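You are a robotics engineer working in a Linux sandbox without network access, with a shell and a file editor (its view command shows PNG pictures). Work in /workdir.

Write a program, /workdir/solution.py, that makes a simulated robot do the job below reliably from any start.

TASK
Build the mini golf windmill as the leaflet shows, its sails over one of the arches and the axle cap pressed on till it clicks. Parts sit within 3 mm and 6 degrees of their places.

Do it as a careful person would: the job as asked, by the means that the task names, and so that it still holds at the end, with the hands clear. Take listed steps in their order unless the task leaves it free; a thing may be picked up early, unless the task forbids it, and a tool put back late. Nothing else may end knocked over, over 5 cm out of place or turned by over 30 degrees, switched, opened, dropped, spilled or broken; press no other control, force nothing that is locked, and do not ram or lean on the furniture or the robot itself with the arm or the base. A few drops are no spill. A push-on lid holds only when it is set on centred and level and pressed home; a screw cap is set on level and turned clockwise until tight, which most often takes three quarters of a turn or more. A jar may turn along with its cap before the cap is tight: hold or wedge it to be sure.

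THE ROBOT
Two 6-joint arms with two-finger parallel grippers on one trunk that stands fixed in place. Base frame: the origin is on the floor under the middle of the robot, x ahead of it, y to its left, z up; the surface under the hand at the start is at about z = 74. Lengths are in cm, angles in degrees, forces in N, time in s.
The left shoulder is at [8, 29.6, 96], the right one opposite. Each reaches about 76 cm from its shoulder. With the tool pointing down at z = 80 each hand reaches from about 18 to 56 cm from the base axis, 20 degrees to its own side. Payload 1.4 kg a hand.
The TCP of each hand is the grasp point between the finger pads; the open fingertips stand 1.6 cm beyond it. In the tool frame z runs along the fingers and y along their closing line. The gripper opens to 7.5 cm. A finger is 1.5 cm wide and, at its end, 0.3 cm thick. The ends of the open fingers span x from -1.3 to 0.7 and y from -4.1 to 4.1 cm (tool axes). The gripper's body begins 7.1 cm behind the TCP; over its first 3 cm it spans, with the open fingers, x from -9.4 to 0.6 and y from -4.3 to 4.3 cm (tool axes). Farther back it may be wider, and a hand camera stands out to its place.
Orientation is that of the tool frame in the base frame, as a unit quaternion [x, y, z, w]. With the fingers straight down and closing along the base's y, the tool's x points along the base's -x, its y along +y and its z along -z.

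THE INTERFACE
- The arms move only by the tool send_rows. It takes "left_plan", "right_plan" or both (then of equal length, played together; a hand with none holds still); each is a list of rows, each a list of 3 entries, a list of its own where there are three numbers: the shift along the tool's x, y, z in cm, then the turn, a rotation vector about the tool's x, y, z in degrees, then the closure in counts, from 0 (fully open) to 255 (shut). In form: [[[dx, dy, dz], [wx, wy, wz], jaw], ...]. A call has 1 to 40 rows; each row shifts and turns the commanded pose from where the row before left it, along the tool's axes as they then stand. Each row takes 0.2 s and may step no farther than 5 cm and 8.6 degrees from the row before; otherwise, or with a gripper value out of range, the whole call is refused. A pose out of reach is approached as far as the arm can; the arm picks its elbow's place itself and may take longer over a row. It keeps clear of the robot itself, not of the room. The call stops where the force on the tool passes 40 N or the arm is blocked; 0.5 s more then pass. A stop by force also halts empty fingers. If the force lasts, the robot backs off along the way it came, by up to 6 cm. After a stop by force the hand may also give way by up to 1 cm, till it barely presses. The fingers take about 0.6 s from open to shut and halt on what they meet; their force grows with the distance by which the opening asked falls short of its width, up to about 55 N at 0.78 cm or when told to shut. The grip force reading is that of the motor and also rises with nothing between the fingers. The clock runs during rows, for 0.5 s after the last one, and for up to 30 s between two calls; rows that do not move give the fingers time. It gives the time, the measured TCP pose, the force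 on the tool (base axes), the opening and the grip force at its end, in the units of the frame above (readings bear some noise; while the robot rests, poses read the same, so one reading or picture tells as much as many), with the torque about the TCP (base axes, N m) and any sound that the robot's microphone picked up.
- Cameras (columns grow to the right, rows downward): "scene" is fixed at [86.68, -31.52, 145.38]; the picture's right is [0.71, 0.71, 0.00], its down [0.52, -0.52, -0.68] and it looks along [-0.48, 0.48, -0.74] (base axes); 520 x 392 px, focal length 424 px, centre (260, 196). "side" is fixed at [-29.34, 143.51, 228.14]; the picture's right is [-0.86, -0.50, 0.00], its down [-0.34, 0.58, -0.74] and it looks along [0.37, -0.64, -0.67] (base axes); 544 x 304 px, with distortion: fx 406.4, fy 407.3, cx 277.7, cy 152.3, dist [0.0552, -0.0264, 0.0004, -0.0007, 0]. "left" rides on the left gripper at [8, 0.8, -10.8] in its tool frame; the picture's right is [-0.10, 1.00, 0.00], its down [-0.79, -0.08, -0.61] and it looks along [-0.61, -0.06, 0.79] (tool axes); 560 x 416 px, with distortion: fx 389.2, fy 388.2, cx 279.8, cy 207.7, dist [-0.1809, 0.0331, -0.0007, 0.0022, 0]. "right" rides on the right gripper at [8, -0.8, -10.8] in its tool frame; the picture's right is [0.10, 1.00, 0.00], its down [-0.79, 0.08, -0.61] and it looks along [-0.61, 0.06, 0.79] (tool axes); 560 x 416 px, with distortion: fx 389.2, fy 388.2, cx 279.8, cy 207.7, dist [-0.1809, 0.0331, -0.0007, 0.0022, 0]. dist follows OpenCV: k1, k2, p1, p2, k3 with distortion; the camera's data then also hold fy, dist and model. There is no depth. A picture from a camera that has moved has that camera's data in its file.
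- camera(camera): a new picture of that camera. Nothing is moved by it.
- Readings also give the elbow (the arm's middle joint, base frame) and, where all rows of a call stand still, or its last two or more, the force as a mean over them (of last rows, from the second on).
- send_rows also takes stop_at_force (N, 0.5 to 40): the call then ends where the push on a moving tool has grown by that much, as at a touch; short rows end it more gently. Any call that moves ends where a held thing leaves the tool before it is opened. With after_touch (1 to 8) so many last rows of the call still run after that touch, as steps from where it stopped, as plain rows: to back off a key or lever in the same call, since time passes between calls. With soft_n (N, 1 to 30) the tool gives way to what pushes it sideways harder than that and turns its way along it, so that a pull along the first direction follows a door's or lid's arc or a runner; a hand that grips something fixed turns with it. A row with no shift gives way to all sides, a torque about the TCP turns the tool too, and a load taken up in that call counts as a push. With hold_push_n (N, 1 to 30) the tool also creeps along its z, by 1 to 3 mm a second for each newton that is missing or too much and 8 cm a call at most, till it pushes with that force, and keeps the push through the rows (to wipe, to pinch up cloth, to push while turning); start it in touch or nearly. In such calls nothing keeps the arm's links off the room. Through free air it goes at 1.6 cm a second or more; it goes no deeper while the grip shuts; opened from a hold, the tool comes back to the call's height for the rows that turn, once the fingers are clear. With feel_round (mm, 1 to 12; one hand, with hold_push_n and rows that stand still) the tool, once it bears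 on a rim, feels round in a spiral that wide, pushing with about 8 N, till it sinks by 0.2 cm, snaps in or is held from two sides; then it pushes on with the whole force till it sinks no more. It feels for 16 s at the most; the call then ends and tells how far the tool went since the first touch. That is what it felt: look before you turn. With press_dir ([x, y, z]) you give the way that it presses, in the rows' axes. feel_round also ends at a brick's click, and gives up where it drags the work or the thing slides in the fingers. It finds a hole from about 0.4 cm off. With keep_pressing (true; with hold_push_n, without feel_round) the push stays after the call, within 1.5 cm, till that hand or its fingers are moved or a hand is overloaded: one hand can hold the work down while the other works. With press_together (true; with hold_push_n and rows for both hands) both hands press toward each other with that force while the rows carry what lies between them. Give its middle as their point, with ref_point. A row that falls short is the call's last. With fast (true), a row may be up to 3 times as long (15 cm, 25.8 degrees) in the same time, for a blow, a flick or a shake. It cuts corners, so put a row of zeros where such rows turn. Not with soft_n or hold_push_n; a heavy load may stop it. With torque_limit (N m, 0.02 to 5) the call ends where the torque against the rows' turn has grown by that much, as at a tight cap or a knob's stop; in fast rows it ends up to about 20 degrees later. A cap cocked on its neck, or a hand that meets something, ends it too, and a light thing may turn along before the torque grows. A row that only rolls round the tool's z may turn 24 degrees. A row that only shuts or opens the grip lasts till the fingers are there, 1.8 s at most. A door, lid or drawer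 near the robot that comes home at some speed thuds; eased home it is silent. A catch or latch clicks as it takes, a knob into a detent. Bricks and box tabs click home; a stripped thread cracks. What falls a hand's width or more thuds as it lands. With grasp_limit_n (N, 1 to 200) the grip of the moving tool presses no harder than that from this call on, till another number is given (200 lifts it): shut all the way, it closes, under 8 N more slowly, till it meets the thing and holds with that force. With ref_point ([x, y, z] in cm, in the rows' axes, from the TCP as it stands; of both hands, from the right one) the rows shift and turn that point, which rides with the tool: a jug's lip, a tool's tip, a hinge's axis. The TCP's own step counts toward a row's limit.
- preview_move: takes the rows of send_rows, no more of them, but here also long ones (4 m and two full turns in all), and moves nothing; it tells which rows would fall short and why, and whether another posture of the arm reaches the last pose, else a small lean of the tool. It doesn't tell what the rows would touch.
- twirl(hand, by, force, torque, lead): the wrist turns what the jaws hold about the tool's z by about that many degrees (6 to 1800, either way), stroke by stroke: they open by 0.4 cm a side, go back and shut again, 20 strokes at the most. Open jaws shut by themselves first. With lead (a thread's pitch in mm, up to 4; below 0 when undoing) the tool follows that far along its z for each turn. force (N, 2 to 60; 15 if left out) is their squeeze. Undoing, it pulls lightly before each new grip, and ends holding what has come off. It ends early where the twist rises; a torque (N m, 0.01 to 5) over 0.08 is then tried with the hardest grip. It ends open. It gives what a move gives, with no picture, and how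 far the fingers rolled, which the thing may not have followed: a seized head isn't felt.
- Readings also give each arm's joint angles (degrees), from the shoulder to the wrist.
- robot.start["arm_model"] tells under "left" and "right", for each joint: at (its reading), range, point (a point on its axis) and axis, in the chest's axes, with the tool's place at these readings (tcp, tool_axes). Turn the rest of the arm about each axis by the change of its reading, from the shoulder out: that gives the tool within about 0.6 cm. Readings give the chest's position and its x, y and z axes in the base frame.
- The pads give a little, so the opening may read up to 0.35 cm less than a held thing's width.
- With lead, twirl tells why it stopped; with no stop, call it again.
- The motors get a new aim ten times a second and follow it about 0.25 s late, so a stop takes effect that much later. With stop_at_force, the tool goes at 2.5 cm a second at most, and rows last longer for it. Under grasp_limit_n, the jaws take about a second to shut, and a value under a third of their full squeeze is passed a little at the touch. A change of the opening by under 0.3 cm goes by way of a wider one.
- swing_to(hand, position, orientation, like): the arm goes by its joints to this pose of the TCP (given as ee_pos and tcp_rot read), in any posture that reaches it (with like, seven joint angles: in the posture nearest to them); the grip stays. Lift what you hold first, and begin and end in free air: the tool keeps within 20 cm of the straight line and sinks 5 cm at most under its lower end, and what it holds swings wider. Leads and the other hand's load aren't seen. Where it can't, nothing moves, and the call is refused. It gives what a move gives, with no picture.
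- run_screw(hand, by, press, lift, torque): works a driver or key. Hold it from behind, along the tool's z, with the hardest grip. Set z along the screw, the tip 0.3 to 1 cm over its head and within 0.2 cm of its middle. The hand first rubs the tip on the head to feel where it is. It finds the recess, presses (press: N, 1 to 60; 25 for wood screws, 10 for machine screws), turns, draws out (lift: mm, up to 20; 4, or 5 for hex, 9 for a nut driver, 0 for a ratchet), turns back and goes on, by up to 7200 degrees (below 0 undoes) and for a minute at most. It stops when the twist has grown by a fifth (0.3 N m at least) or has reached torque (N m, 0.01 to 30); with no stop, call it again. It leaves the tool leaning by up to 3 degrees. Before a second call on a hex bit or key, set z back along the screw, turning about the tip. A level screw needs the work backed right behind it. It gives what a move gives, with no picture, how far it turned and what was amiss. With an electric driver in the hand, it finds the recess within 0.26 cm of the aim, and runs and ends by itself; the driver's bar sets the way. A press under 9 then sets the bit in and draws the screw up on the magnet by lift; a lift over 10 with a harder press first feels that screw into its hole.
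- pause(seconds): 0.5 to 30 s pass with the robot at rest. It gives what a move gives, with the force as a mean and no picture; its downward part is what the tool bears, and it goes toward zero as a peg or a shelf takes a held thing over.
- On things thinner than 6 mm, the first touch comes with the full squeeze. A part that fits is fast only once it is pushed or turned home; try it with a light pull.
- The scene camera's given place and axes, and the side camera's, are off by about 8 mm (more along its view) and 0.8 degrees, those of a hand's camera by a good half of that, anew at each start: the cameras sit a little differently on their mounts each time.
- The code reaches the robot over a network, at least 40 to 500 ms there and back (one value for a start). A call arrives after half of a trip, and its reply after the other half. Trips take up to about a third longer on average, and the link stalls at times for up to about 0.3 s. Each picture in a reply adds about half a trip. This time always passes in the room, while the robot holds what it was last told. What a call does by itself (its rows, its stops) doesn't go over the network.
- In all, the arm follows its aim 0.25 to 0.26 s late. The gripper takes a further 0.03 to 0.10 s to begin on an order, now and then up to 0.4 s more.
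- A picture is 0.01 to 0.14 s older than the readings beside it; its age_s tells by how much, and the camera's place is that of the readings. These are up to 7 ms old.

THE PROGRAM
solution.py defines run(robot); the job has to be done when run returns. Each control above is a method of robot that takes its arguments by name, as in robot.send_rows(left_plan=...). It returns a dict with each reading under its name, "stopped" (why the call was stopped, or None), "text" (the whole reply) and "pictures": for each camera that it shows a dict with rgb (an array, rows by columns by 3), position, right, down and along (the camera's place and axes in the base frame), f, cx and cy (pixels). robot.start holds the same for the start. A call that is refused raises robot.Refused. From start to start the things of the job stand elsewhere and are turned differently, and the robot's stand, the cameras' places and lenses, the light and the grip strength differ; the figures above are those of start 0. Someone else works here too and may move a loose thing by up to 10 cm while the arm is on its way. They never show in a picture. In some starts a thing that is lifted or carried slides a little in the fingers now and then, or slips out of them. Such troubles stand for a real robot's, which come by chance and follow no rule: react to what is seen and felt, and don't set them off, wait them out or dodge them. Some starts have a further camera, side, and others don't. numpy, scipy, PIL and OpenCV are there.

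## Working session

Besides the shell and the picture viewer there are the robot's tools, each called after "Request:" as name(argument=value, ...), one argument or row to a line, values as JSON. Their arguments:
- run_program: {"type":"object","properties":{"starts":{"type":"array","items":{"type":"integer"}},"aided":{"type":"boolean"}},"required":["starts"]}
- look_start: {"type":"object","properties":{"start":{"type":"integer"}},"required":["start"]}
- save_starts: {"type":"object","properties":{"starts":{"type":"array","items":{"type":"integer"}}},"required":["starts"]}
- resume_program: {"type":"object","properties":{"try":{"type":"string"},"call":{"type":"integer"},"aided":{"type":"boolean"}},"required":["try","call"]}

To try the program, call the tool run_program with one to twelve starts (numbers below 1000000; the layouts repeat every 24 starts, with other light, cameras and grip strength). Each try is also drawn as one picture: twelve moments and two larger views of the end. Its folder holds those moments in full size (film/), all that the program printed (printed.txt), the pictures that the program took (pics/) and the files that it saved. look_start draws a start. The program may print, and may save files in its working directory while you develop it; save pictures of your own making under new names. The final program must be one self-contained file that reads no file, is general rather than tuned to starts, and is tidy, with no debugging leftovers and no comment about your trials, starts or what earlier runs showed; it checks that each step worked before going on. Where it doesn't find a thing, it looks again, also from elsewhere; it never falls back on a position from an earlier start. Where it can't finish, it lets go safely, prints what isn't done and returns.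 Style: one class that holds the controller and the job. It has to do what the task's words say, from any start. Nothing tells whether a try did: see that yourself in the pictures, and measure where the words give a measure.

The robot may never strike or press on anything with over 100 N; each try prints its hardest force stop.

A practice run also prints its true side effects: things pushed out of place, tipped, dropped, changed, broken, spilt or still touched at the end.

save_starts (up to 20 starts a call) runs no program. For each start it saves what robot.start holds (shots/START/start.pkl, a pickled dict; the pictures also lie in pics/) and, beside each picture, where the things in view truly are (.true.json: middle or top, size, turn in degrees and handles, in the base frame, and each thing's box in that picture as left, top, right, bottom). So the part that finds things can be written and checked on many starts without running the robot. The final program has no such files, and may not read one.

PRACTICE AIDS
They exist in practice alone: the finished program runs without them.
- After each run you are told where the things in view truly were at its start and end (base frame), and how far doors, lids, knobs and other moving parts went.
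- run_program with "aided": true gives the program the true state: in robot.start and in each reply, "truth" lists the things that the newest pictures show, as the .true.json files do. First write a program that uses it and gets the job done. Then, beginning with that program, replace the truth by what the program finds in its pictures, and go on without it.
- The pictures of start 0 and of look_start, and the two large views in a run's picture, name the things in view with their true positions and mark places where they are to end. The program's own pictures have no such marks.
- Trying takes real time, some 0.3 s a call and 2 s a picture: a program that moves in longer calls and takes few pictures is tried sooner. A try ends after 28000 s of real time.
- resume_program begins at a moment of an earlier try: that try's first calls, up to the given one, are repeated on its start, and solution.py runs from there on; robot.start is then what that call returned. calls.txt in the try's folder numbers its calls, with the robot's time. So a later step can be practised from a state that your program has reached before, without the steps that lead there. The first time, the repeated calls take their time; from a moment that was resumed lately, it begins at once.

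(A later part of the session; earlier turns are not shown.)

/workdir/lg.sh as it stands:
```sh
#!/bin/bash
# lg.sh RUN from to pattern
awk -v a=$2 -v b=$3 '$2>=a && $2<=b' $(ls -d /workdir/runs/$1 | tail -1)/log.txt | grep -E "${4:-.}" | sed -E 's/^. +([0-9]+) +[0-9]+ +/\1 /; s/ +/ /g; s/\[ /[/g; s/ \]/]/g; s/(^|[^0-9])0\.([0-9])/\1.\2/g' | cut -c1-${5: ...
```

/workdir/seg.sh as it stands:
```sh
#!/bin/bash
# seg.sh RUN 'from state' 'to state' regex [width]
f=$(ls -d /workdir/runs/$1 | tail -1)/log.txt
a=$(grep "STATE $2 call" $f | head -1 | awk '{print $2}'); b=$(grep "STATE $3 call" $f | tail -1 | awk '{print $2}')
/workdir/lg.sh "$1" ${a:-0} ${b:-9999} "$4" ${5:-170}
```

```bash
cd /workdir && cat src/h_class.py
```

```text
# ---------------------------------------------------------------- the job

Trouble = RuntimeError


class WindmillBuilder:
    """Controls both arms and carries out the leaflet's steps."""

    def __init__(self, robot):
        self.robot = robot
        self.rng = np.random.default_rng(0)
        self.arms = {name: make_arm(robot.start, name) for name in ("left", "right")}
        self.fixed = {name: None for name in robot.start["pictures"] if name not in self.arms}
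        self.casts, self.clicked, self.setbacks = {}, False, 0
        self.bodies = {body.name: body for body in make_kit()}
        self.stand, self.board, self.base, *self.parts = self.bodies.values()
        self.read(robot.start)

    # ------------------------------------------------------------ moving

    def other(self, arm):
        return self.arms["left" if arm.name == "right" else "right"]

    def read(self, reply):
        self.reply = reply
        for sound in re.findall(r"snap|click|pop", reply.get("heard") or ""):
            self.clicked = sound != "pop" and self.bodies["sails"].done
        for arm in self.arms.values():
            R = Rotation.from_quat(reply[arm.name + "_tcp_rot"]).as_matrix()
            set_motors(arm, solve(arm, inv(arm.chest) @ pose(reply[arm.name + "_ee_pos"], R)))
            arm.width, arm.force = reply[arm.name + "_width"], np.array(reply[arm.name + "_wrist_force"])

    @staticmethod
    def rows(arm, commands):
        """Rows of tool steps for these commands, rounded as the robot rounds them, and their sum."""
        aim, rows = arm.aim, []
        for T in frames(arm, commands)[:, 6]:
            step = inv(aim) @ T
            shift, spin = step[:3, 3].round(2), np.degrees(rotvec(step)).round(2)
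            rows.append([shift.tolist(), spin.tolist(), arm.jaw])
            aim = aim @ pose(shift, rot(np.radians(spin)))
        return rows, aim

    def send(self, *plans, **options):
        """Sends each arm, in pairs of arm and commands, through its commands for the motors."""
        for start in range(0, len(plans[1]), 40):
            for arm, commands in zip(plans[::2], plans[1::2]):
                low, high = arm.limits + [[DEGREE], [-DEGREE]]
                chunk = np.clip(commands[start:start + 40], np.maximum(low, [-9, -9, 18 * DEGREE, -9, -9, -9]), high)
                options[arm.name + "_plan"], aim = self.rows(arm, chunk)
                arm.in_step, arm.aim, arm.command = False, aim, chunk[-1]
            self.read(self.robot.send_rows(**options))
            self.log("send", arm.name, len(chunk), "lag", (arm.command - arm.motors) / DEGREE, "F", arm.force, "w", arm.width, self.reply["stopped"], lvl=2)  #dbg
            if self.reply["stopped"]:
                raise Trouble(f"a move was stopped: {self.reply['stopped']}")
            for arm in plans[::2]:
                arm.in_step = True

    def follow(self, arm, commands):
        """Sends commands that nothing should resist, and checks that the arm has got there."""
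        self.send(arm, commands)
        miss = gap(arm.aim, frames(arm, arm.motors)[6])
        if norm(miss[:3]) > 1.5 or norm(miss[3:]) > 4 * DEGREE:
            self.get_in_step(arm)
            arm.way_out = Z
            raise Trouble(f"the {arm.name} arm fell short")

    def get_in_step(self, arm):
        """Gives the arm a command in absolute terms, from which later rows are counted."""
        arm.command, arm.aim = arm.motors, frames(arm, arm.motors)[6]
        T = arm.chest @ arm.aim
        self.read(self.robot.swing_to(hand=arm.name, position=T[:3, 3].tolist(),
                                      orientation=Rotation.from_matrix(T[:3, :3]).as_quat().tolist()))
        arm.in_step = True

    def glide(self, arm, goal, speed=4.0):
        """Moves the tool along a straight line, at so many cm a second."""
        d = gap(goal, arm.tool)
        count = int(max(norm(d[:3]) / (0.2 * speed), norm(d[3:]) / (3 * DEGREE))) + 1
        path = joints_for(arm, nudge(arm.tool, np.linspace(0, d, count + 1)[1:]))
        if not np.isfinite(path).all():
            raise Trouble("the straight way is out of reach")
        lag = np.clip(arm.command - arm.motors, -DEGREE, DEGREE)
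        self.follow(arm, motors_for(arm, path)[0] + lag)

    def creep(self, arm, goal, point, way, step=0.3, within=np.inf, steer=0.6):
        """Moves a point of the tool to its goal in short steps along `way`, and steers it onto its
        line with the three large joints, which stick least. It ends `within` so much of that line.
        False if the way was barred."""
        goal, arm.way_out = goal @ pose(point), -way
        for _ in range(40):
            miss = gap(goal, arm.tool @ pose(point))
            ahead, aside = miss[:3] @ way, across(miss[:3], way)
            J = jacobian(arm, point)
            lag = J @ (arm.command - arm.motors)
            self.log("  creep", dg(miss), "lag", dg(lag), arm.force, lvl=2)  #dbg
            if lag[:3] @ way > 1.1 or (lag[:3] @ way > 0.4 and -arm.force @ way > 7):
                return False
            if ahead < 0.07 and norm(aside) < within:
                break
            within += 0.005 * (ahead < 0.07)
            stride = np.clip(ahead if within > 1 else 0.6 * ahead, -0.1 * (ahead < -0.1), max(step, 0.25 * ahead))
            spin = limited(lag[3:] + 0.4 * miss[3:], 1.5 * DEGREE) - lag[3:]
            spin *= ahead > 0.5 and norm(miss[3:]) > 0.4 * DEGREE
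            sideways = across(lag[:3], way)
            sideways = limited(sideways + limited(steer * aside, 0.15 + 0.1 * ahead), DEGREE * norm(J[:3, 1])) - sideways
            spin += limited(J[3:, :3] @ np.linalg.solve(J[:3, :3], sideways), 2.5 * DEGREE * norm(sideways))
            change = np.linalg.solve(J, np.r_[way * stride + sideways, spin])
            self.send(arm, np.linspace(arm.command, arm.command + change, 2 + int(stride / 0.5))[1:])
        return True

    def grip(self, arm, width, **options):
        arm.jaw = int(np.clip(255 * (1 - width / OPENING), 0, 255))
        self.send(arm, np.array([arm.command] * 2), **options)

    def open(self, arm, width=OPENING):
        """Sets the empty fingers to this width, where they have room for it."""
        self.back_off(arm)
        if abs(arm.width - min(width, OPENING)) > 0.15:
            self.grip(arm, width)

    # ------------------------------------------------------------ planning moves

    def surroundings(self):
        """The table, the leaflet's easel and the robot's stand."""
        return [box((-99, 99), (-99, 99), (-50, 0)),
                box((0, 30), (-25, 25), (-20, 32)) @ inv(pose(17 * X, turn(Y, 28.8))),
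                hulls_of(self.stand)[0]]

    def obstacles(self, *without):
        """The surroundings and every thing whose place is known."""
        without += tuple(arm.held for arm in self.arms.values())
        return self.surroundings() + [h for body in self.bodies.values()
                                      if body.T is not None and body not in without for h in hulls_of(body)]

    @staticmethod
    def clutter():
        """The table beyond the board's ends, where other things may lie."""
        heap = np.array([[x, y, z] for x in (-15, 35) for y, z in ((29, 0), (29, 2), (35, 8), (70, 8))])
        return [hull(heap), hull(heap * [1, -1, 1])]

    def load(self, arm):
        points = apply(arm.grip, arm.held.shape.points) if arm.held else np.zeros((0, 3))
        return points[::len(points) // 120 + 1]

    def route(self, arm, goal, margin, direct):
        """Postures between which the arm can go to the goal in straight lines of its joints, with
        this margin on its way, and in a single line only if `direct`. None if there are none."""
        other = self.other(arm)
        hulls = self.obstacles() + self.clutter() + arm_hulls(other, other.q, other.width)

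        def room(q):
            return clearance(arm, q, arm.width, hulls, self.load(arm))[0]

        nodes = ends = np.array([arm.q, goal])
        room_at_ends = room(ends)

        @functools.cache
        def clear(i, k):
            line = np.linspace(nodes[i], nodes[k], int(norm(nodes[k] - nodes[i]) / (2 * DEGREE)) + 3)
            need = (room_at_ends - 0.1 + 5 * norm(line[:, None] - ends, axis=2)).min(1).clip(None, margin)
            return all((room(line[some]) > need[some]).all() for some in (slice(1, None, 5), slice(None)))

        if direct and clear(0, 1):
            return ends
        middles = tool_at(arm, arm.q + self.rng.uniform(-0.3, 1.3, (300, 1)).clip(0, 1) * (goal - arm.q))
        sizes = self.rng.uniform(0.3, 1.1, (300, 1))
        vias = joints_for(arm, shifted(middles, sizes * self.rng.normal([-3, 0, 9], [7, 8, 6], (300, 3))))
        vias = vias + sizes ** 3 * self.rng.normal(0, [0, 0, 0, 0.3, 0.3, 0.3], vias.shape)
        vias = vias[strain(arm, vias) < 0.7 + strain(arm, ends).clip(None, 1).max()]
        nodes = np.vstack([ends, vias[room(vias) > margin + 0.4][:100]])
        lengths = norm((nodes[:, None] - nodes) * [2, 2, 2, 1, 1, 0.5], axis=2) + 0.3
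        lengths[:2, :2] = np.inf
        for _ in range(400):
            before, path = dijkstra(lengths, indices=0, return_predecessors=True)[1], [1]
            while path[0] > 0:
                path.insert(0, before[path[0]])
            if path[0] < 0:
                break
            blocked = next((edge for edge in zip(path, path[1:]) if not clear(*sorted(edge))), None)
            if not blocked:
                return nodes[path]
            lengths[blocked] = lengths[blocked[::-1]] = np.inf
        return None

    @staticmethod
    def paced(arm, stops):
        """Commands for the motors that lead through these postures, slowing down at each."""
        path = []
        for a, b in zip(stops, stops[1:]):
            poses = tool_at(arm, np.linspace(a, b, 11))
            steps = inv(poses[:-1]) @ poses[1:]
            count = 3 + int(10 * max(norm(steps[:, :3, 3], axis=1).max() / 3.2,
                                     norm(rotvec(steps), axis=1).max() / (6 * DEGREE)))
            pace = np.minimum(3, 1 + np.minimum(np.arange(count), np.arange(count)[::-1])).cumsum()
            path += list(a + np.outer(pace / pace[-1], b - a))
        return motors_for(arm, np.array(path))[0]

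    def is_allowed(self, arm, commands):
        """Asks the robot whether the arm can follow these commands."""
        sketch = self.rows(arm, commands[::-(len(commands) // 40 + 1)][::-1])[0]
        preview = self.robot.preview_move(**{arm.name + "_plan": sketch})["text"]
        if "every row is in reach" not in preview: self.log("PREVIEW", preview[:400])  #dbg
        return "every row is in reach" in preview

    def travel(self, arm, goal):
        """Goes to a posture through free air. An idle other arm makes way if need be."""
        if not np.isfinite(goal).all():
            raise Trouble(f"the {arm.name} arm's goal is out of reach")
        self.back_off(arm)
        direct = True
        for margin in (1.8, 1.8, 1.8, 1.2, 1.2, 1.2, 0.7, 0.7):
            stops = self.route(arm, goal, margin, direct)
            direct &= stops is None
            if stops is not None and self.is_allowed(arm, commands := self.paced(arm, stops)):
                self.log("travel", arm.name, margin, len(stops) - 1, len(commands), goal / DEGREE, tool_at(arm, goal)[:3, 3])  #dbg
                return self.follow(arm, commands)
            if not self.other(arm).held and goal is not arm.home:
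                self.withdraw(self.other(arm))
        raise Trouble(f"the {arm.name} arm has no free way")

    def viewpoint(self, arm, target, prefer, distances=(26, 33), avoid=()):
        """A posture from which the hand's camera sees the target. `prefer` gives a cost for each
        direction from the target to the camera."""
        grid = np.meshgrid(np.arange(0, 360, 20), [10, 22, 35, 50, 65, 80], np.arange(-120, 121, 30), distances)
        azimuth, elevation, roll, away = (g.ravel() + self.rng.uniform(-2, 2, g.size) for g in grid)
        sight = turn(Z, azimuth) @ turn(Y, 90 + elevation) @ turn(Z, roll)
        R, back = sight @ turn(Y, 28), -sight[:, :, 2]
        q = joints_for(arm, pose(target + back * away[:, None] - R @ arm.mount[:3, 3], R))
        cost = strain(arm, q) + prefer(back) + 0.015 * away + 0.08 * np.nan_to_num(norm(q - arm.q, axis=1))
        best = np.argsort(cost)[:min(600, np.isfinite(cost).sum())]
        if len(best):
            other = self.other(arm)
            hulls = self.obstacles() + arm_hulls(other, other.q, other.width) + list(avoid)
            room = clearance(arm, q[best], arm.width, hulls + self.clutter(), self.load(arm))[0]
            for i in best[room > 3]:
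                if not screened(target + back[[i]] * 7, target + back[i] * away[i], hulls)[0]:
                    return q[i]
        raise Trouble(f"the {arm.name} hand has no place to look from")

    # ------------------------------------------------------------ looking

    def known(self):
        return [body for body in self.bodies.values() if not body.lost]

    def holder(self, part):
        return next((arm for arm in self.arms.values() if arm.held is part), None)

    def riders(self, body):
        """The fitted parts that move along with the body."""
        return [rider for part in self.parts if part.done and part.on == body.name
                for rider in [part] + self.riders(part)]

    def picture(self, name):
        view = make_view(name, self.robot.camera(camera=name)["pictures"][name], self.casts.get(name, 0))
        arm = self.arms.get(name)
        if arm:
            view.T, terms = arm.tool @ arm.mount, camera_terms(arm)
            view.cov = terms @ arm.cov @ terms.T + spread(0.025, 0.09)
        elif self.fixed[name]:
            view.T, view.cov = self.fixed[name].T, self.fixed[name].cov + spread(0.03, 0.02)
        robot = [h for each in self.arms.values() for h in arm_hulls(each, each.q, each.width, loaded=False)]
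        view.screens = [h @ view.T for h in robot + (hulls_of(self.stand) if arm else [])]
        return view

    def balance(self, view):
        """Takes the camera's colour cast from the board and the green of the base."""
        casts = []
        for colour, top, half in (("board", pose(Z * BOARD_TOP), [14, 26, 0]),
                                  ("green", self.base.T, [6, 9, 0])):
            points = apply(top, 0.01 * Z + self.rng.uniform(-1, 1, (300, 3)) * half)
            points = points[sees(view, points, self.known())]
            if len(points) > 40:
                tones = np.median(sample(view.tones, project(view, points)), 0)
                casts.append(tones - COLOURS[colour][:3])
        if len(casts) == 2:
            self.casts[view.name] = np.mean(casts, 0)
            view.tones -= self.casts[view.name]

    def calibrate(self, arm, view):
        """Finds how the camera sits on its mount from the outline of the open fingers."""
        own = Record(**{**vars(view), "T": arm.mount, "cov": arm.cov[30:, 30:] + spread(0.04, 0.1),
                        "screens": []})
        before = own.cov
        fingers = Record(name="fingers", shape=finger_shape(arm.side, arm.width), T=pose(),
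                         cov=spread(0.002, 0.01))
        fit([own], [fingers], seek=[own])
        self.log("mount", arm.name, round(own.share, 2), dg(gap(own.T, arm.told_mount)))  #dbg
        if own.share > 0.85:
            learn(arm, np.eye(36)[30:], before, gap(own.T, arm.mount), own.cov)
        return own.share > 0.85

    def look(self, *names, seek=(), again=False):
        """Takes pictures and fits the cameras, the mill and the held part to them. The things in
        `seek` are fitted too, and may be as far off as their covariances say."""
        self.read(self.robot.pause(seconds=0.5))
        views, bodies = [self.picture(name) for name in names], self.known()
        self.board.cov = spread(0.002, 0.005)
        moving = [body for body in bodies if body.done or body in seek or self.holder(body)]
        for body in moving:
            body.riders = self.riders(body)
            body.cov = body.cov + spread(*PLAY.get(body.kind, (0.03, 0.3)), body.T)
        for thing in views + bodies:
            thing.prior = thing.T, thing.cov
        fit(views, bodies, seek=views + list(seek))
        for view in views: self.log("look", view.name, "%.2f of %d" % (view.share, view.expected), dg(gap(view.T, view.prior[0])), view=view)  #dbg
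        self.log("   ", " ".join("%s %.2f/%d" % (b.name[:2] + b.kind[:4], b.share, b.expected) for b in bodies if b.expected > 3))  #dbg
        doubted = [view for view in views if view.name in self.arms and view.share < 0.8 and view.expected > 20]
        if doubted and not again:
            for view in doubted:
                loosen(self.arms[view.name])
            for body in bodies:
                body.T, body.cov = body.prior
            return self.look(*names, seek=seek, again=True)
        for body in bodies:
            if body not in moving or (body.share < 0.5 and body.expected > 5):
                body.T, body.cov = body.prior[0], AT_REST
                if body.done and (support := self.bodies.get(body.on)) in bodies:
                    body.T = support.T @ inv(support.prior[0]) @ body.T
        views = [view for view in views if view.share > 0.55 and view.expected > 20]
        for view in views:
            self.adopt(view)
        for arm in self.arms.values():
            if arm.held:
                arm.grip = inv(arm.tool) @ arm.held.T
        sails = self.bodies["sails"]
        if views and sails in moving and not self.holder(sails) and sails.share < 0.7 and sails.expected > 60:
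            self.recognise(sails, views, sails.T @ spins(48)[:12])  # they turn freely
        return views

    def adopt(self, view):
        """Takes over what a fitted view tells about its camera."""
        if view.name not in self.casts:
            self.balance(view)
        if view.name in self.fixed:
            self.fixed[view.name] = view
        else:
            arm, (T, cov) = self.arms[view.name], view.prior
            held, arm.held = arm.held, None
            learn(arm, camera_terms(arm), cov, gap(view.T, T), view.cov)
            arm.held = held

    def look_at(self, arm, target, direction=Z, distances=(33, 40)):
        self.open(arm)
        self.travel(arm, self.viewpoint(arm, target, lambda back: 3 * (1 - back @ unit(direction)), distances))
        return self.look(arm.name)

    def ground(self, xy):
        """The height of the table, or of the board, rack, base or deck over it, at each place."""
        height = np.zeros(len(xy))
        for body in self.known():
            local = apply(inv(body.T), np.c_[xy, height])[:, :2]
            for solid in body.shape.solids[:{"board": None, "base": 1, "deck": 1}.get(body.kind, 0)]:
                inside = ((local > solid.outline.min(0)) & (local < solid.outline.max(0))).all(1)
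                height[inside] = body.T[2, 3] + solid.high
        return height

    def try_pose(self, part, views, T, cov):
        """Fits a copy of the part to the views, from this pose on."""
        trial, others = make_body("trial", part.kind, T), [body for body in self.known() if body is not part]
        for _ in range(2):
            trial.cov = cov
            fit([Record(**vars(view)) for view in views], [trial], others, seek=[trial])
        in_the_open = distance(apply(trial.T, [part.shape.middle]), self.surroundings())[0] > -0.8
        trial.share *= in_the_open and trial.expected > min(11 * part.shape.radius, 60)
        return trial

    def recognise(self, part, views, hints):
        """Searches the views for the part near each of these poses."""
        tried = [self.try_pose(part, views, T, spread([0.3, 0.3, 0.6], 3, T)) for T in hints]
        self.log("hints", part.name, *["| %s %.2f/%d" % (t.T[:3, 3].round(1), t.share, t.expected) for t in tried])  #dbg
        best = max(tried, key=lambda trial: trial.share, default=None)
        if best and best.share > 0.75:
            part.T, part.cov, part.share, part.lost = best.T, best.cov, best.share, False

    def guesses(self, part, views, turns, xy, margin):
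        """The poses of the part, resting on the ground in these turns and with its middle over these
        places, that the views resemble most, each after its score."""
        others, shape, guesses = self.known(), part.shape, []
        for view in views:
            view.clear = clearings(view, others)
        for R in turns:
            points = (shape.points - shape.middle) @ R.T
            height = -points[:, 2].min()
            feet = points[points[:, 2] < 0.1 - height, :2]
            feet = (feet[np.r_[feet.argmin(0), feet.argmax(0)]] + feet.mean(0)) / 2
            spots = np.c_[xy, np.max([self.ground(xy + foot) for foot in feet], 0) + height]
            spots = spots[distance(spots, self.obstacles(part)) > 0.5 * min(height, 1)]
            total, weight = np.zeros(len(spots)), np.full(len(spots), 0.15)
            for view in views:
                here = sees(view, spots + 0.5 * height * Z, others)
                sharpness = np.minimum(1, view.focal[0] / norm(spots[here] - view.T[:3, 3], axis=1) / 10)
                total[here] += sharpness * resemblance(view, shape, R, spots[here] - R @ shape.middle, margin)
                weight[here] += sharpness
            scores = total / weight
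            guesses += [(scores[i], pose(spots[i] - R @ shape.middle, R)) for i in np.argsort(-scores)[:60]]
        return sorted(guesses, key=lambda guess: -guess[0])

    def sweep(self, part, views, turns, middle, half, margin, tries):
        """Searches an area for the part in these turns, and fits so many of the best guesses."""
        xy = np.stack(np.meshgrid(*(m + np.arange(-h, h, 1.5 * margin) for m, h in zip(middle, half))), -1)
        centre, size, tried = pose(part.shape.middle), part.shape.radius, []
        for score, T in self.guesses(part, views, turns, xy.reshape(-1, 2), margin):
            if all(norm(gap(T @ centre, trial.T @ centre)[:3]) > 1.5 for trial in tried):
                tried.append(self.try_pose(part, views, T, spread([margin, margin, 0.5 * margin + 0.1], 7)))
                tried[-1].score = score
                if len(tried) == tries or (tried[-1].share > 0.9 and tried[-1].expected > 20 * size):
                    break
        self.log("detect", part.name, *["| %s %.2f %.2f/%d" % (t.T[:3, 3].round(1), t.score, t.share, t.expected) for t in tried])  #dbg
        best = max(tried, key=lambda trial: trial.share + trial.score, default=None)
        if best and best.share > 0.5 and best.score > 0.2:
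            if best.share < 0.88:  # it may lean on something
                tilts = np.c_[np.zeros((6, 3)), turn(Z, np.arange(6) * 60) @ X * min(0.45, 1.3 / size)]
                leaning = shifted(nudge(best.T @ centre, tilts), 0.3 * Z) @ inv(centre)
                tried = [self.try_pose(part, views, T, spread(margin, 7)) for T in leaning]
                best = max(tried + [best], key=lambda trial: trial.share)
                self.log("leaning", *["| %s %.2f/%d" % (t.T[:3, 3].round(1), t.share, t.expected) for t in tried])  #dbg
            if best.share > 0.8:
                part.T, part.cov, part.lost = best.T, best.cov, False

    def detect(self, part, views, hints=(), middle=(0, 0), half=(24, 38)):
        """Searches the views for a lost part: at the hinted poses, then in each way that it can lie."""
        if not views:
            raise Trouble("the pictures don't show the work place")
        self.recognise(part, views, hints)
        margin = np.clip(0.12 * part.shape.radius, 0.22, 0.55)
        for rest in part.rests:
            if part.lost:
                period = PERIOD.get(part.kind, 1) if abs(rest[2, 2]) > 0.9 else 360 / (1 + part.round)
                angles = np.arange(-period / 2, period / 2, np.degrees(2 * margin / part.shape.radius))
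                self.sweep(part, views, turn(Z, angles) @ rest, middle, half, margin, 5)

    def find_board(self):
        """Lays the world frame on the board as a fixed camera sees it."""
        xy = np.array(list(itertools.product(np.arange(24, 62, 1.3), np.arange(-26, 26, 1.3))))
        spots, turns = np.c_[xy, np.full(len(xy), TABLE)], turn(Z, np.arange(-16, 17, 4))
        views, trials = [self.picture(name) for name in self.fixed], []
        for view in views:
            scores = np.array([resemblance(view, SHAPES["board with base"], R, spots, 1.0) for R in turns])
            best = np.unravel_index(scores.argmax(), scores.shape)
            trial = make_body("board", "board with base", pose(spots[best[1]], turns[best[0]]))
            for _ in range(2):
                trial.cov = spread(1.2, [0.8, 0.8, 2.5])
                racked = [make_body(p.name, p.kind, trial.T @ p.T) for p in self.parts if p.T is not None]
                fit([Record(**{**vars(view), "cov": spread(0.01, 0.01)})], [trial], racked, seek=[trial])
            self.log("board", view.name, trial.T[:3, 3], rotvec(trial.T) / DEGREE, "%.2f %.2f/%d" % (scores.max(), trial.share, trial.expected))  #dbg
            trials.append(trial)
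        best = max(trials, key=lambda trial: (trial.share - 0.5) * trial.expected)
        if best.share < 0.6 or best.expected < 40:
            return False
        world = inv(pose([*best.T[:2, 3], TABLE], rot(Z * rotvec(best.T))))
        for view in views:
            view.T, view.cov = world @ view.T, spread(1.3, 0.8)
            self.fixed[view.name] = view
        self.stand.T, self.stand.cov = world, spread([1.5, 1.5, 0.1], [0.05, 0.05, 0.8])
        for arm in self.arms.values():
            arm.base = world @ arm.base
            set_motors(arm, arm.motors)
        return True

    def scan(self, lean=0.0):
        """Views of the whole work place from all cameras, the hands leaning by chance so much."""
        empty = [arm for arm in self.arms.values() if not arm.held]
        for arm in empty:
            self.withdraw(arm)
        views = self.look(*self.fixed, seek=[self.stand])
        for arm in empty:
            for target, direction in (([2, 10, 0], [-0.3, 0.1, 1]), ([-11, 4, 0], [0.1, 0.3, 1]),
                                      ([-8, 25, 0], [0, -0.1, 1]), ([9, 24, 0], [-0.6, 0.2, 1])):
                mirror, seen = np.array([1, arm.side, 1]), []
                with contextlib.suppress(Trouble):
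                    seen = self.look_at(arm, target * mirror, direction * mirror + self.rng.normal(0, [lean, lean, 0]))
                if seen and arm.calibrations < 3:
                    arm.calibrations += self.calibrate(arm, seen[0])
                views += seen
            self.withdraw(arm)
        return views

    def survey(self):
        """Finds the board, calibrates both hands on it and finds the loose parts."""
        if not self.find_board():
            raise Trouble("the work board was not found")
        views = self.scan()
        for name in ("sails", "deck", "tube", "cap", "spacer"):
            self.detect(self.bodies[name], views)

    @staticmethod
    def is_withdrawn(arm):
        return norm(arm.q - arm.home) < 8 * DEGREE

    def withdraw(self, arm):
        """Takes the hand up and to its own side."""
        if not self.is_withdrawn(arm):
            self.travel(arm, arm.home)
```

```bash
cd /workdir && cat src/d_kit.py; cat dbg.py
```

```text
# ---------------------------------------------------------------- the kit

TABLE = 74.0  # in the robot's base frame
BOARD_HALF, BOARD_TOP = np.array([15.0, 27.0]), 0.6
BASE_ON_BOARD = np.array([6.5, 0.0, 2.4])  # the middle of the base's top
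WALL_HEIGHT, WALL_Y, ARCH_X = 7.5, 3.8, 3.2
AXLE_Z, AXLE_ROOT, AXLE_TIP = 2.0, -2.5, -7.1  # in the head's frame
CAP_HEIGHT = 1.3
CAP_OVER = pose(CAP_HEIGHT * Z, turn(X, 180))  # swaps the cap's ends


def block(x, y, half_x, half_y, top):
    outline = mirrored([[half_x - 0.25, -half_y], [half_x, 0.25 - half_y], [half_x, half_y - 0.25],
                        [half_x - 0.25, half_y]])
    return prism(outline + [x, y], BOARD_TOP, top, "z", "wood", smooth=True)


def ring(radius, bore, low, high, colour, inside="hole"):
    marks = [(circle(0, 0, bore, 16 if bore < 1 else 28), inside, end) for end in (-1, 1)]
    return prism(circle(0, 0, radius), low, high, "z", colour, marks=marks, smooth=True)


def base_plate(x, y, top):
    marks = [(rect(x, y + side * WALL_Y, 1.6, 0.33), "hole", 1) for side in (-1, 1)]
    marks.append((rect(x, y, 6.99, 0.15), "any", 1))
    return prism(rect(x, y, 7, 9.5), top - 1.8, top, "z", "green", "wood", marks)


def make_shapes():
    board = [prism(rect(0, 0, *BOARD_HALF), 0, BOARD_TOP, "z", "board"), block(8, 20, 5.5, 6, 2.2),
             block(-7.5, 20, 5.5, 6.2, 2.6), block(-7.5, 1.5, 2.8, 2.8, 3.1)]
    deck_marks = [(rect(0, y, 1.25, 0.37), "any", end) for y in (-WALL_Y, WALL_Y) for end in (-1, 1)]
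    plain = mirrored([[1.35, -1.1], [1.55, -0.9], [1.55, 0], [4.8, 0], [4.8, 7.5], [3.75, 7.5],
                      [3.55, 7.3], [3.55, 3.75], [2.85, 3.75], [2.85, 7.3], [2.65, 7.5], [1.2, 7.5],
                      [1.2, 8.5], [1.0, 8.7]])
    bow = [[2.5 * np.sin(a), 3.2 + 2.5 * np.cos(a)] for a in np.radians([0.1, 30, 60, 90])]
    arch = mirrored(bow + [[2.5, 0], [3.25, 0], [3.45, 0.2], [3.45, 3.78], [4.15, 3.78],
                           [4.15, 0.2], [4.35, 0], [5.4, 0], [5.4, 7.48]])
    blade = np.array([[0.8, -0.73], [8.25, -0.73], [8.25, 2.42], [3.4, 2.04], [0.8, 0.62]])
    blades = [prism(blade @ turn(Z, a)[:2, :2].T, 0, 0.6, "z", "white", "flute")
              for a in (0, 90, 180, 270)]
    gable = [[-2.48, 0], [2.48, 0], [2.48, 3.55], [0, 5.6], [-2.48, 3.55]]
    card = (-0.3, 0.3)
    return {
        "stand": make_shape([prism(rect(0, 0, 16.5, 43), 80, 86, "z", "finger")], 1.5,
                            [box((-16.5, 16.5), (-43, 43), (80, 86)), box((-4, 4), (-4, 4), (0, 156))]),
        "board": make_shape(board, 0.5),
        "board with base": make_shape(board + [base_plate(*BASE_ON_BOARD)], 0.5),
        "base": make_shape([base_plate(0, 0, 0)], 0.5),
        "plain wall": make_shape([prism(plain, *card, "y", "card", "flute")], 0.4,
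                                 [box((-4.8, 4.8), card, (0, 7.5)), box((-1.2, 1.2), card, (7, 8.7)),
                                  box((-1.55, 1.55), card, (-1.1, 1))]),
        "arched wall": make_shape([prism(arch, *card, "x", "red", "flute")], 0.4,
                                  [box(card, (-5.4, 5.4), (5, 7.5)), box(card, (2.5, 5.4), (0, 7)),
                                   box(card, (-5.4, -2.5), (0, 7))]),
        "deck": make_shape([prism(rect(0, 0, 5, 6), 0, 0.6, "z", "card", "flute", deck_marks),
                            prism(circle(0, 0, 1.89), 0.6, 2.4, "z", "cork", smooth=True, rims=(-1,)),
                            prism(circle(0, 0, 1.65), 2.75, 2.8, "z", "cork", smooth=True, rims=(1,))]),
        "tube": make_shape([ring(2.25, 1.93, -4.5, 4.5, "grey", "any")]),
        "head": make_shape([prism(gable, AXLE_ROOT, 2.5, "x", "red"),
                            prism(circle(0, AXLE_Z, 0.4, 12), AXLE_TIP + 0.1, AXLE_ROOT, "x", "wood",
                                  smooth=True),
                            prism(circle(0, 0, 1.89), -1.6, 0, "z", "cork", smooth=True, rims=()),
                            prism(circle(0, 0, 1.65), -2, -1.95, "z", "cork", smooth=True, rims=(-1,))],
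                           0.3),
        "spacer": make_shape([ring(1.2, 0.43, -0.8, 0.8, "cork")], 0.25),
        "sails": make_shape(blades + [ring(1.4, 0.44, 0.6, 1.8, "blue"),
                                      prism(circle(0, 0, 1.1), 0, 0.6, "z", "white", smooth=True,
                                            rims=())]),
        "cap": make_shape([prism(circle(0, 0, 1.4), 0, CAP_HEIGHT, "z", "yellow", smooth=True)], 0.25),
    }


SHAPES = make_shapes()



import pickle as _pk, time as _tm, os as _os, traceback as _tb
np.set_printoptions(precision=2, suppress=True, linewidth=200)
def dg(d): return np.r_[d[:3], np.degrees(d[3:])]
_L = Record(f=None, t0=_tm.process_time(), n=0, rec=[], truth={}, echo=0, views=[], O=None)
def _log(self, *a, lvl=1, view=None):
    s = " ".join(str(x) for x in a)
    if view is not None:
        _L.views.append((view.call, view.name, view.T, view.cov, np.array(view.screens, np.float32), {b.name: b.T for b in self.known()}, self.casts.get(view.name, 0)))
        s += " #%d" % view.call
    if _L.f: _L.f.write("%d %4d %5.0f %s\n" % (lvl, _L.n, _tm.process_time() - _L.t0, s)); _L.f.flush()
    if lvl <= _L.echo: print(s)
WindmillBuilder.log = _log
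_picture = WindmillBuilder.picture
def _pic(self, name):
    v = _picture(self, name); v.call = _L.n; return v
WindmillBuilder.picture = _pic
class _Proxy:
    def __init__(s, r):
        s.r = r; s.start = r.start; s.Refused = r.Refused; _L.rec.append(("start", {}, r.start)); s.note(r.start)
    def note(s, rep):
        for t in rep.get("truth", []):
            _L.truth.setdefault(t["name"], []).append((_L.n, t))
            if t["name"] == "windmill base" and _L.O is None: _L.O = np.array(t["centre"]) - [6.5, 0, 1.5]
    def __getattr__(s, k):
        def f(**kw):
            _L.n += 1
            try: rep = getattr(s.r, k)(**kw)
            except s.Refused as e:
                _L.rec.append((k, kw, str(e))); raise
            _L.rec.append((k, kw, rep)); s.note(rep)
            for line in rep.get("text", "").split("\n"):
                if k == "send_rows" and not line.startswith(("t:", "left_", "right_", "chest", "left joints", "right joints")): _log(None, "SOUND", line[:300], lvl=0)
            return rep
        return f
def _save(self, tag):
    st = {k: v for k, v in vars(self).items() if k not in ("robot", "views", "reply", "parts", "bodies", "board", "base", "fixed", "stand")}
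    fx = {k: Record(T=v.T, cov=v.cov) for k, v in self.fixed.items()}
    _pk.dump((st, fx, {p.name: (p.T, p.cov, p.done, p.lost, getattr(p, 'origin', None)) for p in self.bodies.values()}, _L.O), open("state_%s.pkl" % tag.replace(" ", "_"), "wb"))
    self.log("STATE", tag, "call", _L.n, "t", self.reply["t"])
def _restore(self, path):
    st, fx, ps, _L.O = _pk.load(open(path, "rb"))
    vars(self).update(st); self.fixed = fx
    self.bodies = {body.name: body for body in make_kit()}
    self.stand, self.board, self.base, *self.parts = self.bodies.values()
    for p in self.bodies.values(): p.T, p.cov, p.done, p.lost, p.origin = ps[p.name]
    for a in self.arms.values():
        if a.held: a.held = self.bodies[a.held.name]
WindmillBuilder.save = _save
def _tru(self, part):
    nm = {"base": "windmill base", "plain wall": "plain mill wall", "arched wall": "arched mill wall", "deck": "mill deck", "tube": "tower tube", "head": "mill head", "spacer": "cork spacer", "sails": "sail cross", "cap": "yellow axle cap"}[part.kind]
    L = [t for n, t in _L.truth.get(nm, []) if n == _L.truth[nm][-1][0]]
    if not L or part.T is None or _L.O is None: return ""
    P = part.shape.points; c = apply(part.T, (P.min(0) + P.max(0)) / 2)
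    t = min(L, key=lambda t: norm(t["centre"] - _L.O - c))
    return "est-true %s true %s tilt %s yaw %s" % (c - (t["centre"] - _L.O), t["centre"] - _L.O, t["tilt"], t["yaw"])
WindmillBuilder.tru = _tru
def run(robot):
    _L.f = open("log.txt", "w"); _L.n = 0; _L.rec = []; _L.views = []; _L.truth = {}; _L.O = None; _L.t0 = _tm.process_time()
    try:
        if RESUME:
            b = WindmillBuilder.__new__(WindmillBuilder); b.robot = _Proxy(robot); b.reply = robot.start; _restore(b, RESUME)
        else: b = WindmillBuilder(_Proxy(robot))
        main(b)
    except Exception:
        s = _tb.format_exc(); print(s[-1200:]); _L.f.write(s)
    finally:
        _pk.dump((_L.rec, _L.views), open("rec.pkl", "wb")); _L.f.close()
RESUME = None
```

```bash
cd /workdir && ls runs/035_start120 | head -40; ./seg.sh 035_start120 'cap' 'zzz' 'measure|sits|squeeze|STRAI|SOUND|TROUBLE|inspect|FOUND|RETRY|BARRED|STATE|touch|hints' 200 | head -70
```

```text
calls.txt
film
film.png
log.txt
pics
printed.txt
rec.pkl
solution.py
state_cap.pkl
state_deck_again.pkl
state_deck_done.pkl
state_first_arched_wall.pkl
state_first_arched_wall_done.pkl
state_first_plain_wall.pkl
state_first_plain_wall_done.pkl
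state_head.pkl
state_head_done.pkl
state_sails.pkl
state_sails_again.pkl
state_sails_done.pkl
state_second_arched_wall.pkl
state_second_arched_wall_done.pkl
state_second_plain_wall.pkl
state_second_plain_wall_done.pkl
state_spacer.pkl
state_spacer_done.pkl
state_trouble_1151.pkl
state_trouble_1209.pkl
state_trouble_1265.pkl
state_trouble_1409.pkl
state_trouble_1463.pkl
state_trouble_1529.pkl
state_trouble_1583.pkl
state_trouble_1637.pkl
state_trouble_1703.pkl
state_trouble_1757.pkl
state_trouble_1811.pkl
state_trouble_412.pkl
state_trouble_901.pkl
state_trouble_998.pkl
820 STATE cap call 820 t 865.5
823 measure cap .98/63 .99/79 [-2.88 -.06 -.01 .06 2.24 2.56] slid [-.05 -.02 0. -.2 3.06 .11] on [6.77 -.04 19.53] 
830 measure cap .95/65 .97/79 [-1.97 .15 -.06 .02 .84 1.11] slid [.03 .02 -.04 -.04 .21 .02] on [6.82 -.06 19.53] 
839 measure cap .91/63 .99/77 [-1.24 .05 .02 .02 .83 -.18] slid [-.01 -.01 .02 .53 .21 .12] on [6.83 -.07 19.52] 
844 measure cap .92/62 .99/71 [-.35 -.01 -.02 0. .4 -1.33] slid [-.02 -.01 .01 -.15 -.16 -.04] on [6.85 -.07 19.52] 
844 touch head left .7247248126894343 [.32 -.88 -.34]
858 squeeze 3 [-.8 -.9 .9] [-.1 .4 -.6] [-1.19 .05 21.5] [9.82 2.46 21.44]
859 squeeze 6 [-2.7 .7 .6] [3.9 1.4 -.3] [-1.17 .02 21.52] [9.8 2.39 21.47]
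860 squeeze 9 [-4.2 -1.7 1.1] [8.4 .8 .8] [-1.09 .01 21.45] [9.79 2.34 21.46]
861 squeeze 12 [-5.7 .4 0.] [4.9 .5 0.] [-1. -.05 21.49] [9.8 2.21 21.61]
862 squeeze 15 [-6.3 -2.1 -.8] [8.7 1.8 1.1] [-.96 -.06 21.47] [9.74 2.14 21.49]
863 squeeze 18 [-7.8 .4 -.9] [8.4 1.4 .9] [-.88 -.18 21.49] [9.72 2.02 21.62]
864 squeeze 21 [-10.1 -3.7 -.1] [8.3 2.6 0.] [-.83 -.2 21.49] [9.74 1.93 21.63]
865 SOUND heard: snap
865 squeeze 24 [-9. -1.4 1.] [8.2 2. 0.] [-.75 -.25 21.47] [9.69 1.87 21.61]
866 squeeze 0 [-3.3 0. -.2] [4.7 .8 .6] [-.9 -.07 21.44] [9.9 1.97 21.68]
867 squeeze 0 [-1.4 -2. .4] [.7 -.4 -.1] [-.94 .04 21.43] [9.97 2.01 21.68]
871 STATE cap call 871 t 915.4
874 measure cap .95/62 .97/63 [.11 .04 -.1 .04 2.58 4.07] slid [.05 .07 .02 -.51 -.63 .06] on [6.77 -.31 19.73] 
874 STRAIGHTEN cap 5.581000793817361
885 measure cap .96/64 .99/68 [.09 .08 -.04 .02 3.17 3.72] slid [-0. -0. .01 -.03 .09 .09] on [6.89 -.78 19.81] 
885 STRAIGHTEN cap 5.1485522907045755
893 measure cap .93/62 .97/70 [.09 .1 -.01 .02 3.74 4.01] slid [-.01 -.01 0. -.15 .46 .11] on [6.94 -1.25 19.87] 
901 hints sails | [2.9 -.8 21.5] .93/257 | [2.9 -.8 21.5] .93/257 | [2.9 -.8 21.5] .93/257 | [1.9 -2. 21.6] .15/243 | [.6 -1.6 21.2] .13/258 | [2.1 -.8 21.4] .22/208 | [2.6 -.8 21.5] .23/213 | [2.1 -.
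901 sits cap .89/68 [-.15 .27 4.35] 
901 TROUBLE the cap doesn't sit as it should
901 STATE trouble 901 call 901 t 935.0
910 hints sails | [2.8 -.5 21.3] .92/230 | [2.8 -.5 21.3] .92/230 | [2.8 -.5 21.3] .92/230 | [4.3 -.6 21.7] .27/154 | [3.7 -.8 22.] .29/183 | [2.8 -.6 21.4] .28/191 | [2.3 -.9 21.2] .31/197 | [3.5 -.1
918 inspect base .97/247 [-.02 -.01 -0. -.07 .01 -.01]
918 inspect first plain wall .90/72 [.08 -.09 -.12 -.76 .24 .46]
918 inspect second plain wall .98/100 [.01 -.01 -.03 .27 .39 .03]
918 inspect first arched wall .00/29 [.06 .1 .13 .07 .1 1.51]
918 inspect second arched wall .96/121 [.02 .02 -.01 .17 .08 .02]
918 inspect deck 1.00/281 [.01 0. .01 .16 .18 -.14]
918 inspect tube .79/70 [0. .01 -.26 -.3 -.11 1.18]
918 inspect head .00/46 [-0. .9 .09 -2.29 4.22 8.85]
918 inspect spacer .00/7 [.12 -.05 .19 -.02 .09 .08]
918 inspect sails .92/567 [.02 .05 .21 .53 .27 -.95]
934 hints sails | [2.6 -.5 21.4] .93/594 | [2.6 -.5 21.4] .93/594 | [2.6 -.5 21.4] .93/594 | [3.5 -.3 17.7] .23/540 | [4.4 -1. 17.] .24/446 | [3.9 -.3 15.9] .23/519 | [3.1 -1.1 13.8] .16/493 | [2.6 -.
934 FOUND sails [2.65 -.48 21.37] [.8 -.61 0.] True 
954 STATE sails again call 954 t 1032.5
960 measure sails .93/314 .70/71 [0. .42 .07 -.26 2.87 5.32] slid [-.21 -.01 -.06 -.7 -.26 .58] on [6.88 -.91 19.61] 
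979 sits sails .40/286 [-.01 .1 .01] 
998 hints sails | [2.5 -.6 21.4] .94/633 | [2.5 -.6 21.4] .94/633 | [2.5 -.6 21.4] .94/634 | [3.8 -2.2 18.3] .31/588 | [3.8 -1.1 16.2] .22/532 | [4. -.7 16.1] .23/542 | [4.2 -.6 15.] .23/524 | [2.4 -.
998 FOUND sails [2.47 -.6 21.42] [.8 -.6 .01] True 
998 TROUBLE the sails doesn't sit as it should
998 STATE trouble 998 call 998 t 1077.2
1011 inspect base .91/328 [-.02 -.02 -0. -.05 -.07 -.09]
1011 inspect first plain wall .85/60 [-.06 .1 .24 .47 1.21 .67]
1011 inspect second plain wall .97/106 [.02 -.01 -0. -.11 .1 -.11]
1011 inspect first arched wall .00/28 [.06 .07 .07 -.05 .05 1.]
1011 inspect second arched wall .90/95 [.03 .01 .01 -.17 -.03 .13]
1011 inspect deck 1.00/266 [.02 .01 -0. .18 .14 .09]
1011 inspect tube .00/46 [.02 -.02 .26 .18 .57 -.08]
1011 inspect head .00/57 [-.11 .78 .09 .78 1.65 6.]
1011 inspect spacer .00/10 [-.06 .03 0. .09 .11 -.61]
1027 hints sails | [2.5 -.6 21.4] .93/533 | [2.5 -.6 21.4] .93/533 | [2.5 -.6 21.4] .93/531 | [1.8 -.4 17.4] .23/604 | [1.7 -.1 17.3] .23/609 | [2.9 -.1 16.5] .21/545 | [1.5 -.6 13.1] .17/608 | [2.4 -
1027 FOUND sails [2.48 -.6 21.41] [.8 -.6 .01] True 
1046 STATE sails again call 1046 t 1174.5
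1049 measure sails .86/309 .93/86 [-.3 .37 0. .06 -.58 1.09] slid [-.13 -.01 .02 -.57 -1.74 -.34] on [7. -.5 19.38] 
1049 STRAIGHTEN sails -6.5195190468794175
1060 measure sails .84/320 .96/86 [-.18 .13 -.08 .13 -1.13 .99] slid [-.1 .04 .09 -.31 -.45 -.35] on [7.13 -.15 19.42] 
1060 STRAIGHTEN sails -6.600769426997753
1073 measure sails .86/325 .95/92 [-.16 .04 -0. .05 -.53 .8] slid [.08 -.03 -.08 -.05 .25 .27] on [7.23 .08 19.5] 
1093 sits sails .32/302 [-0. 0. 0.] 
1109 hints sails | [4.7 .3 21.8] .27/421 | [4.9 .1 21.] .28/370 | [3.4 .4 19.2] .23/480 | [4.2 -.6 18.5] .21/452 | [2.6 -.1 16.8] .16/555 | [4.5 -.8 14.6] .19/496 | [1.7 -.4 14.7] .16/562 | [4.3 .2 13
1133 SOUND heard: thud
1151 hints sails | [2.2 -0. 21.4] .24/218 | [2.4 -.5 20.1] .21/258 | [2.8 -0. 19.5] .22/280 | [4.4 -.5 18.1] .21/306 | [2.6 -.5 16.8] .17/421 | [2.3 .3 15.5] .13/432 | [2.2 -1.2 15.1] .15/540 | [2.2 -
1151 TROUBLE the sails can't be found
1151 STATE trouble 1151 call 1151 t 1314.9
```

```bash
cd /workdir && for d in runs/02[5-9]* runs/03*; do if grep -q "STRAIGHTEN" $d/log.txt 2>/dev/null; then echo "$d: $(grep -E 'STRAIGHTEN|snap' $d/log.txt | awk '{ if ($4=="SOUND") printf "SNAP "; else printf "%s:%.1f ", $5, $6}')"; fi; done; ls runs | wc -l
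```

```text
runs/025_start48: spacer:3.0 sails:-2.4 cap:1.2 cap:1.4 SNAP 
runs/026_start73: spacer:-2.6 spacer:-1.9 cap:-1.7 SNAP 
runs/026_start76: sails:-2.0 SNAP 
runs/026_start79: spacer:-2.1 sails:-2.7 SNAP cap:1.7 
runs/026_start83: sails:-2.8 SNAP 
runs/026_start84: cap:-7.1 cap:-3.6 SNAP 
runs/026_start88: sails:-3.3 cap:-2.4 SNAP 
runs/028_start74: sails:-2.5 SNAP 
runs/028_start75: spacer:2.0 SNAP cap:-1.5 
runs/028_start87: spacer:-2.8 sails:-2.8 SNAP cap:-1.5 
runs/029_start100: sails:-8.9 sails:-4.7 cap:1.9 SNAP 
runs/029_start72: spacer:3.0 cap:1.3 SNAP cap:2.0 cap:2.0 
runs/029_start96: cap:1.9 SNAP cap:2.9 cap:2.6 
runs/031_start103: spacer:-3.5 spacer:-2.6 cap:-1.3 SNAP 
runs/031_start109: cap:2.0 SNAP cap:-2.5 cap:-2.1 
runs/031_start112: spacer:1.8 sails:-2.4 cap:-2.6 SNAP 
runs/031_start96: spacer:1.8 sails:3.1 SNAP 
runs/032_start107: spacer:1.5 sails:-1.4 cap:-1.4 SNAP 
runs/032_start110: sails:-2.8 sails:-2.4 cap:1.6 SNAP 
runs/032_start119: sails:-2.9 sails:-2.1 SNAP cap:3.2 cap:2.8 
runs/032_start122: spacer:-1.5 sails:-1.6 SNAP cap:-2.0 
runs/032_start124: sails:-7.9 sails:-4.1 SNAP 
runs/033_start17: sails:-5.2 
runs/033_start19: spacer:1.5 SNAP cap:2.1 cap:2.0 
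runs/035_start120: spacer:2.9 spacer:2.3 SNAP cap:5.6 cap:5.1 sails:-6.5 sails:-6.6 
runs/035_start126: spacer:-2.8 sails:-2.8 cap:-3.5 cap:-1.8 SNAP cap:-1.6 
runs/035_start127: spacer:2.1 sails:6.5 sails:5.9 SNAP cap:2.2 cap:2.5 cap:-3.1 cap:-3.1 
runs/035_start128: spacer:-2.3 sails:-2.6 cap:2.0 SNAP 
runs/035_start130: sails:-3.8 sails:-2.1 SNAP cap:-1.3 
runs/035_start135: spacer:-1.5 sails:1.4 cap:1.4 SNAP cap:-1.5 
runs/035_start141: spacer:-2.1 sails:-4.8 cap:-1.5 SNAP cap:-3.4 cap:-3.1 
84
```

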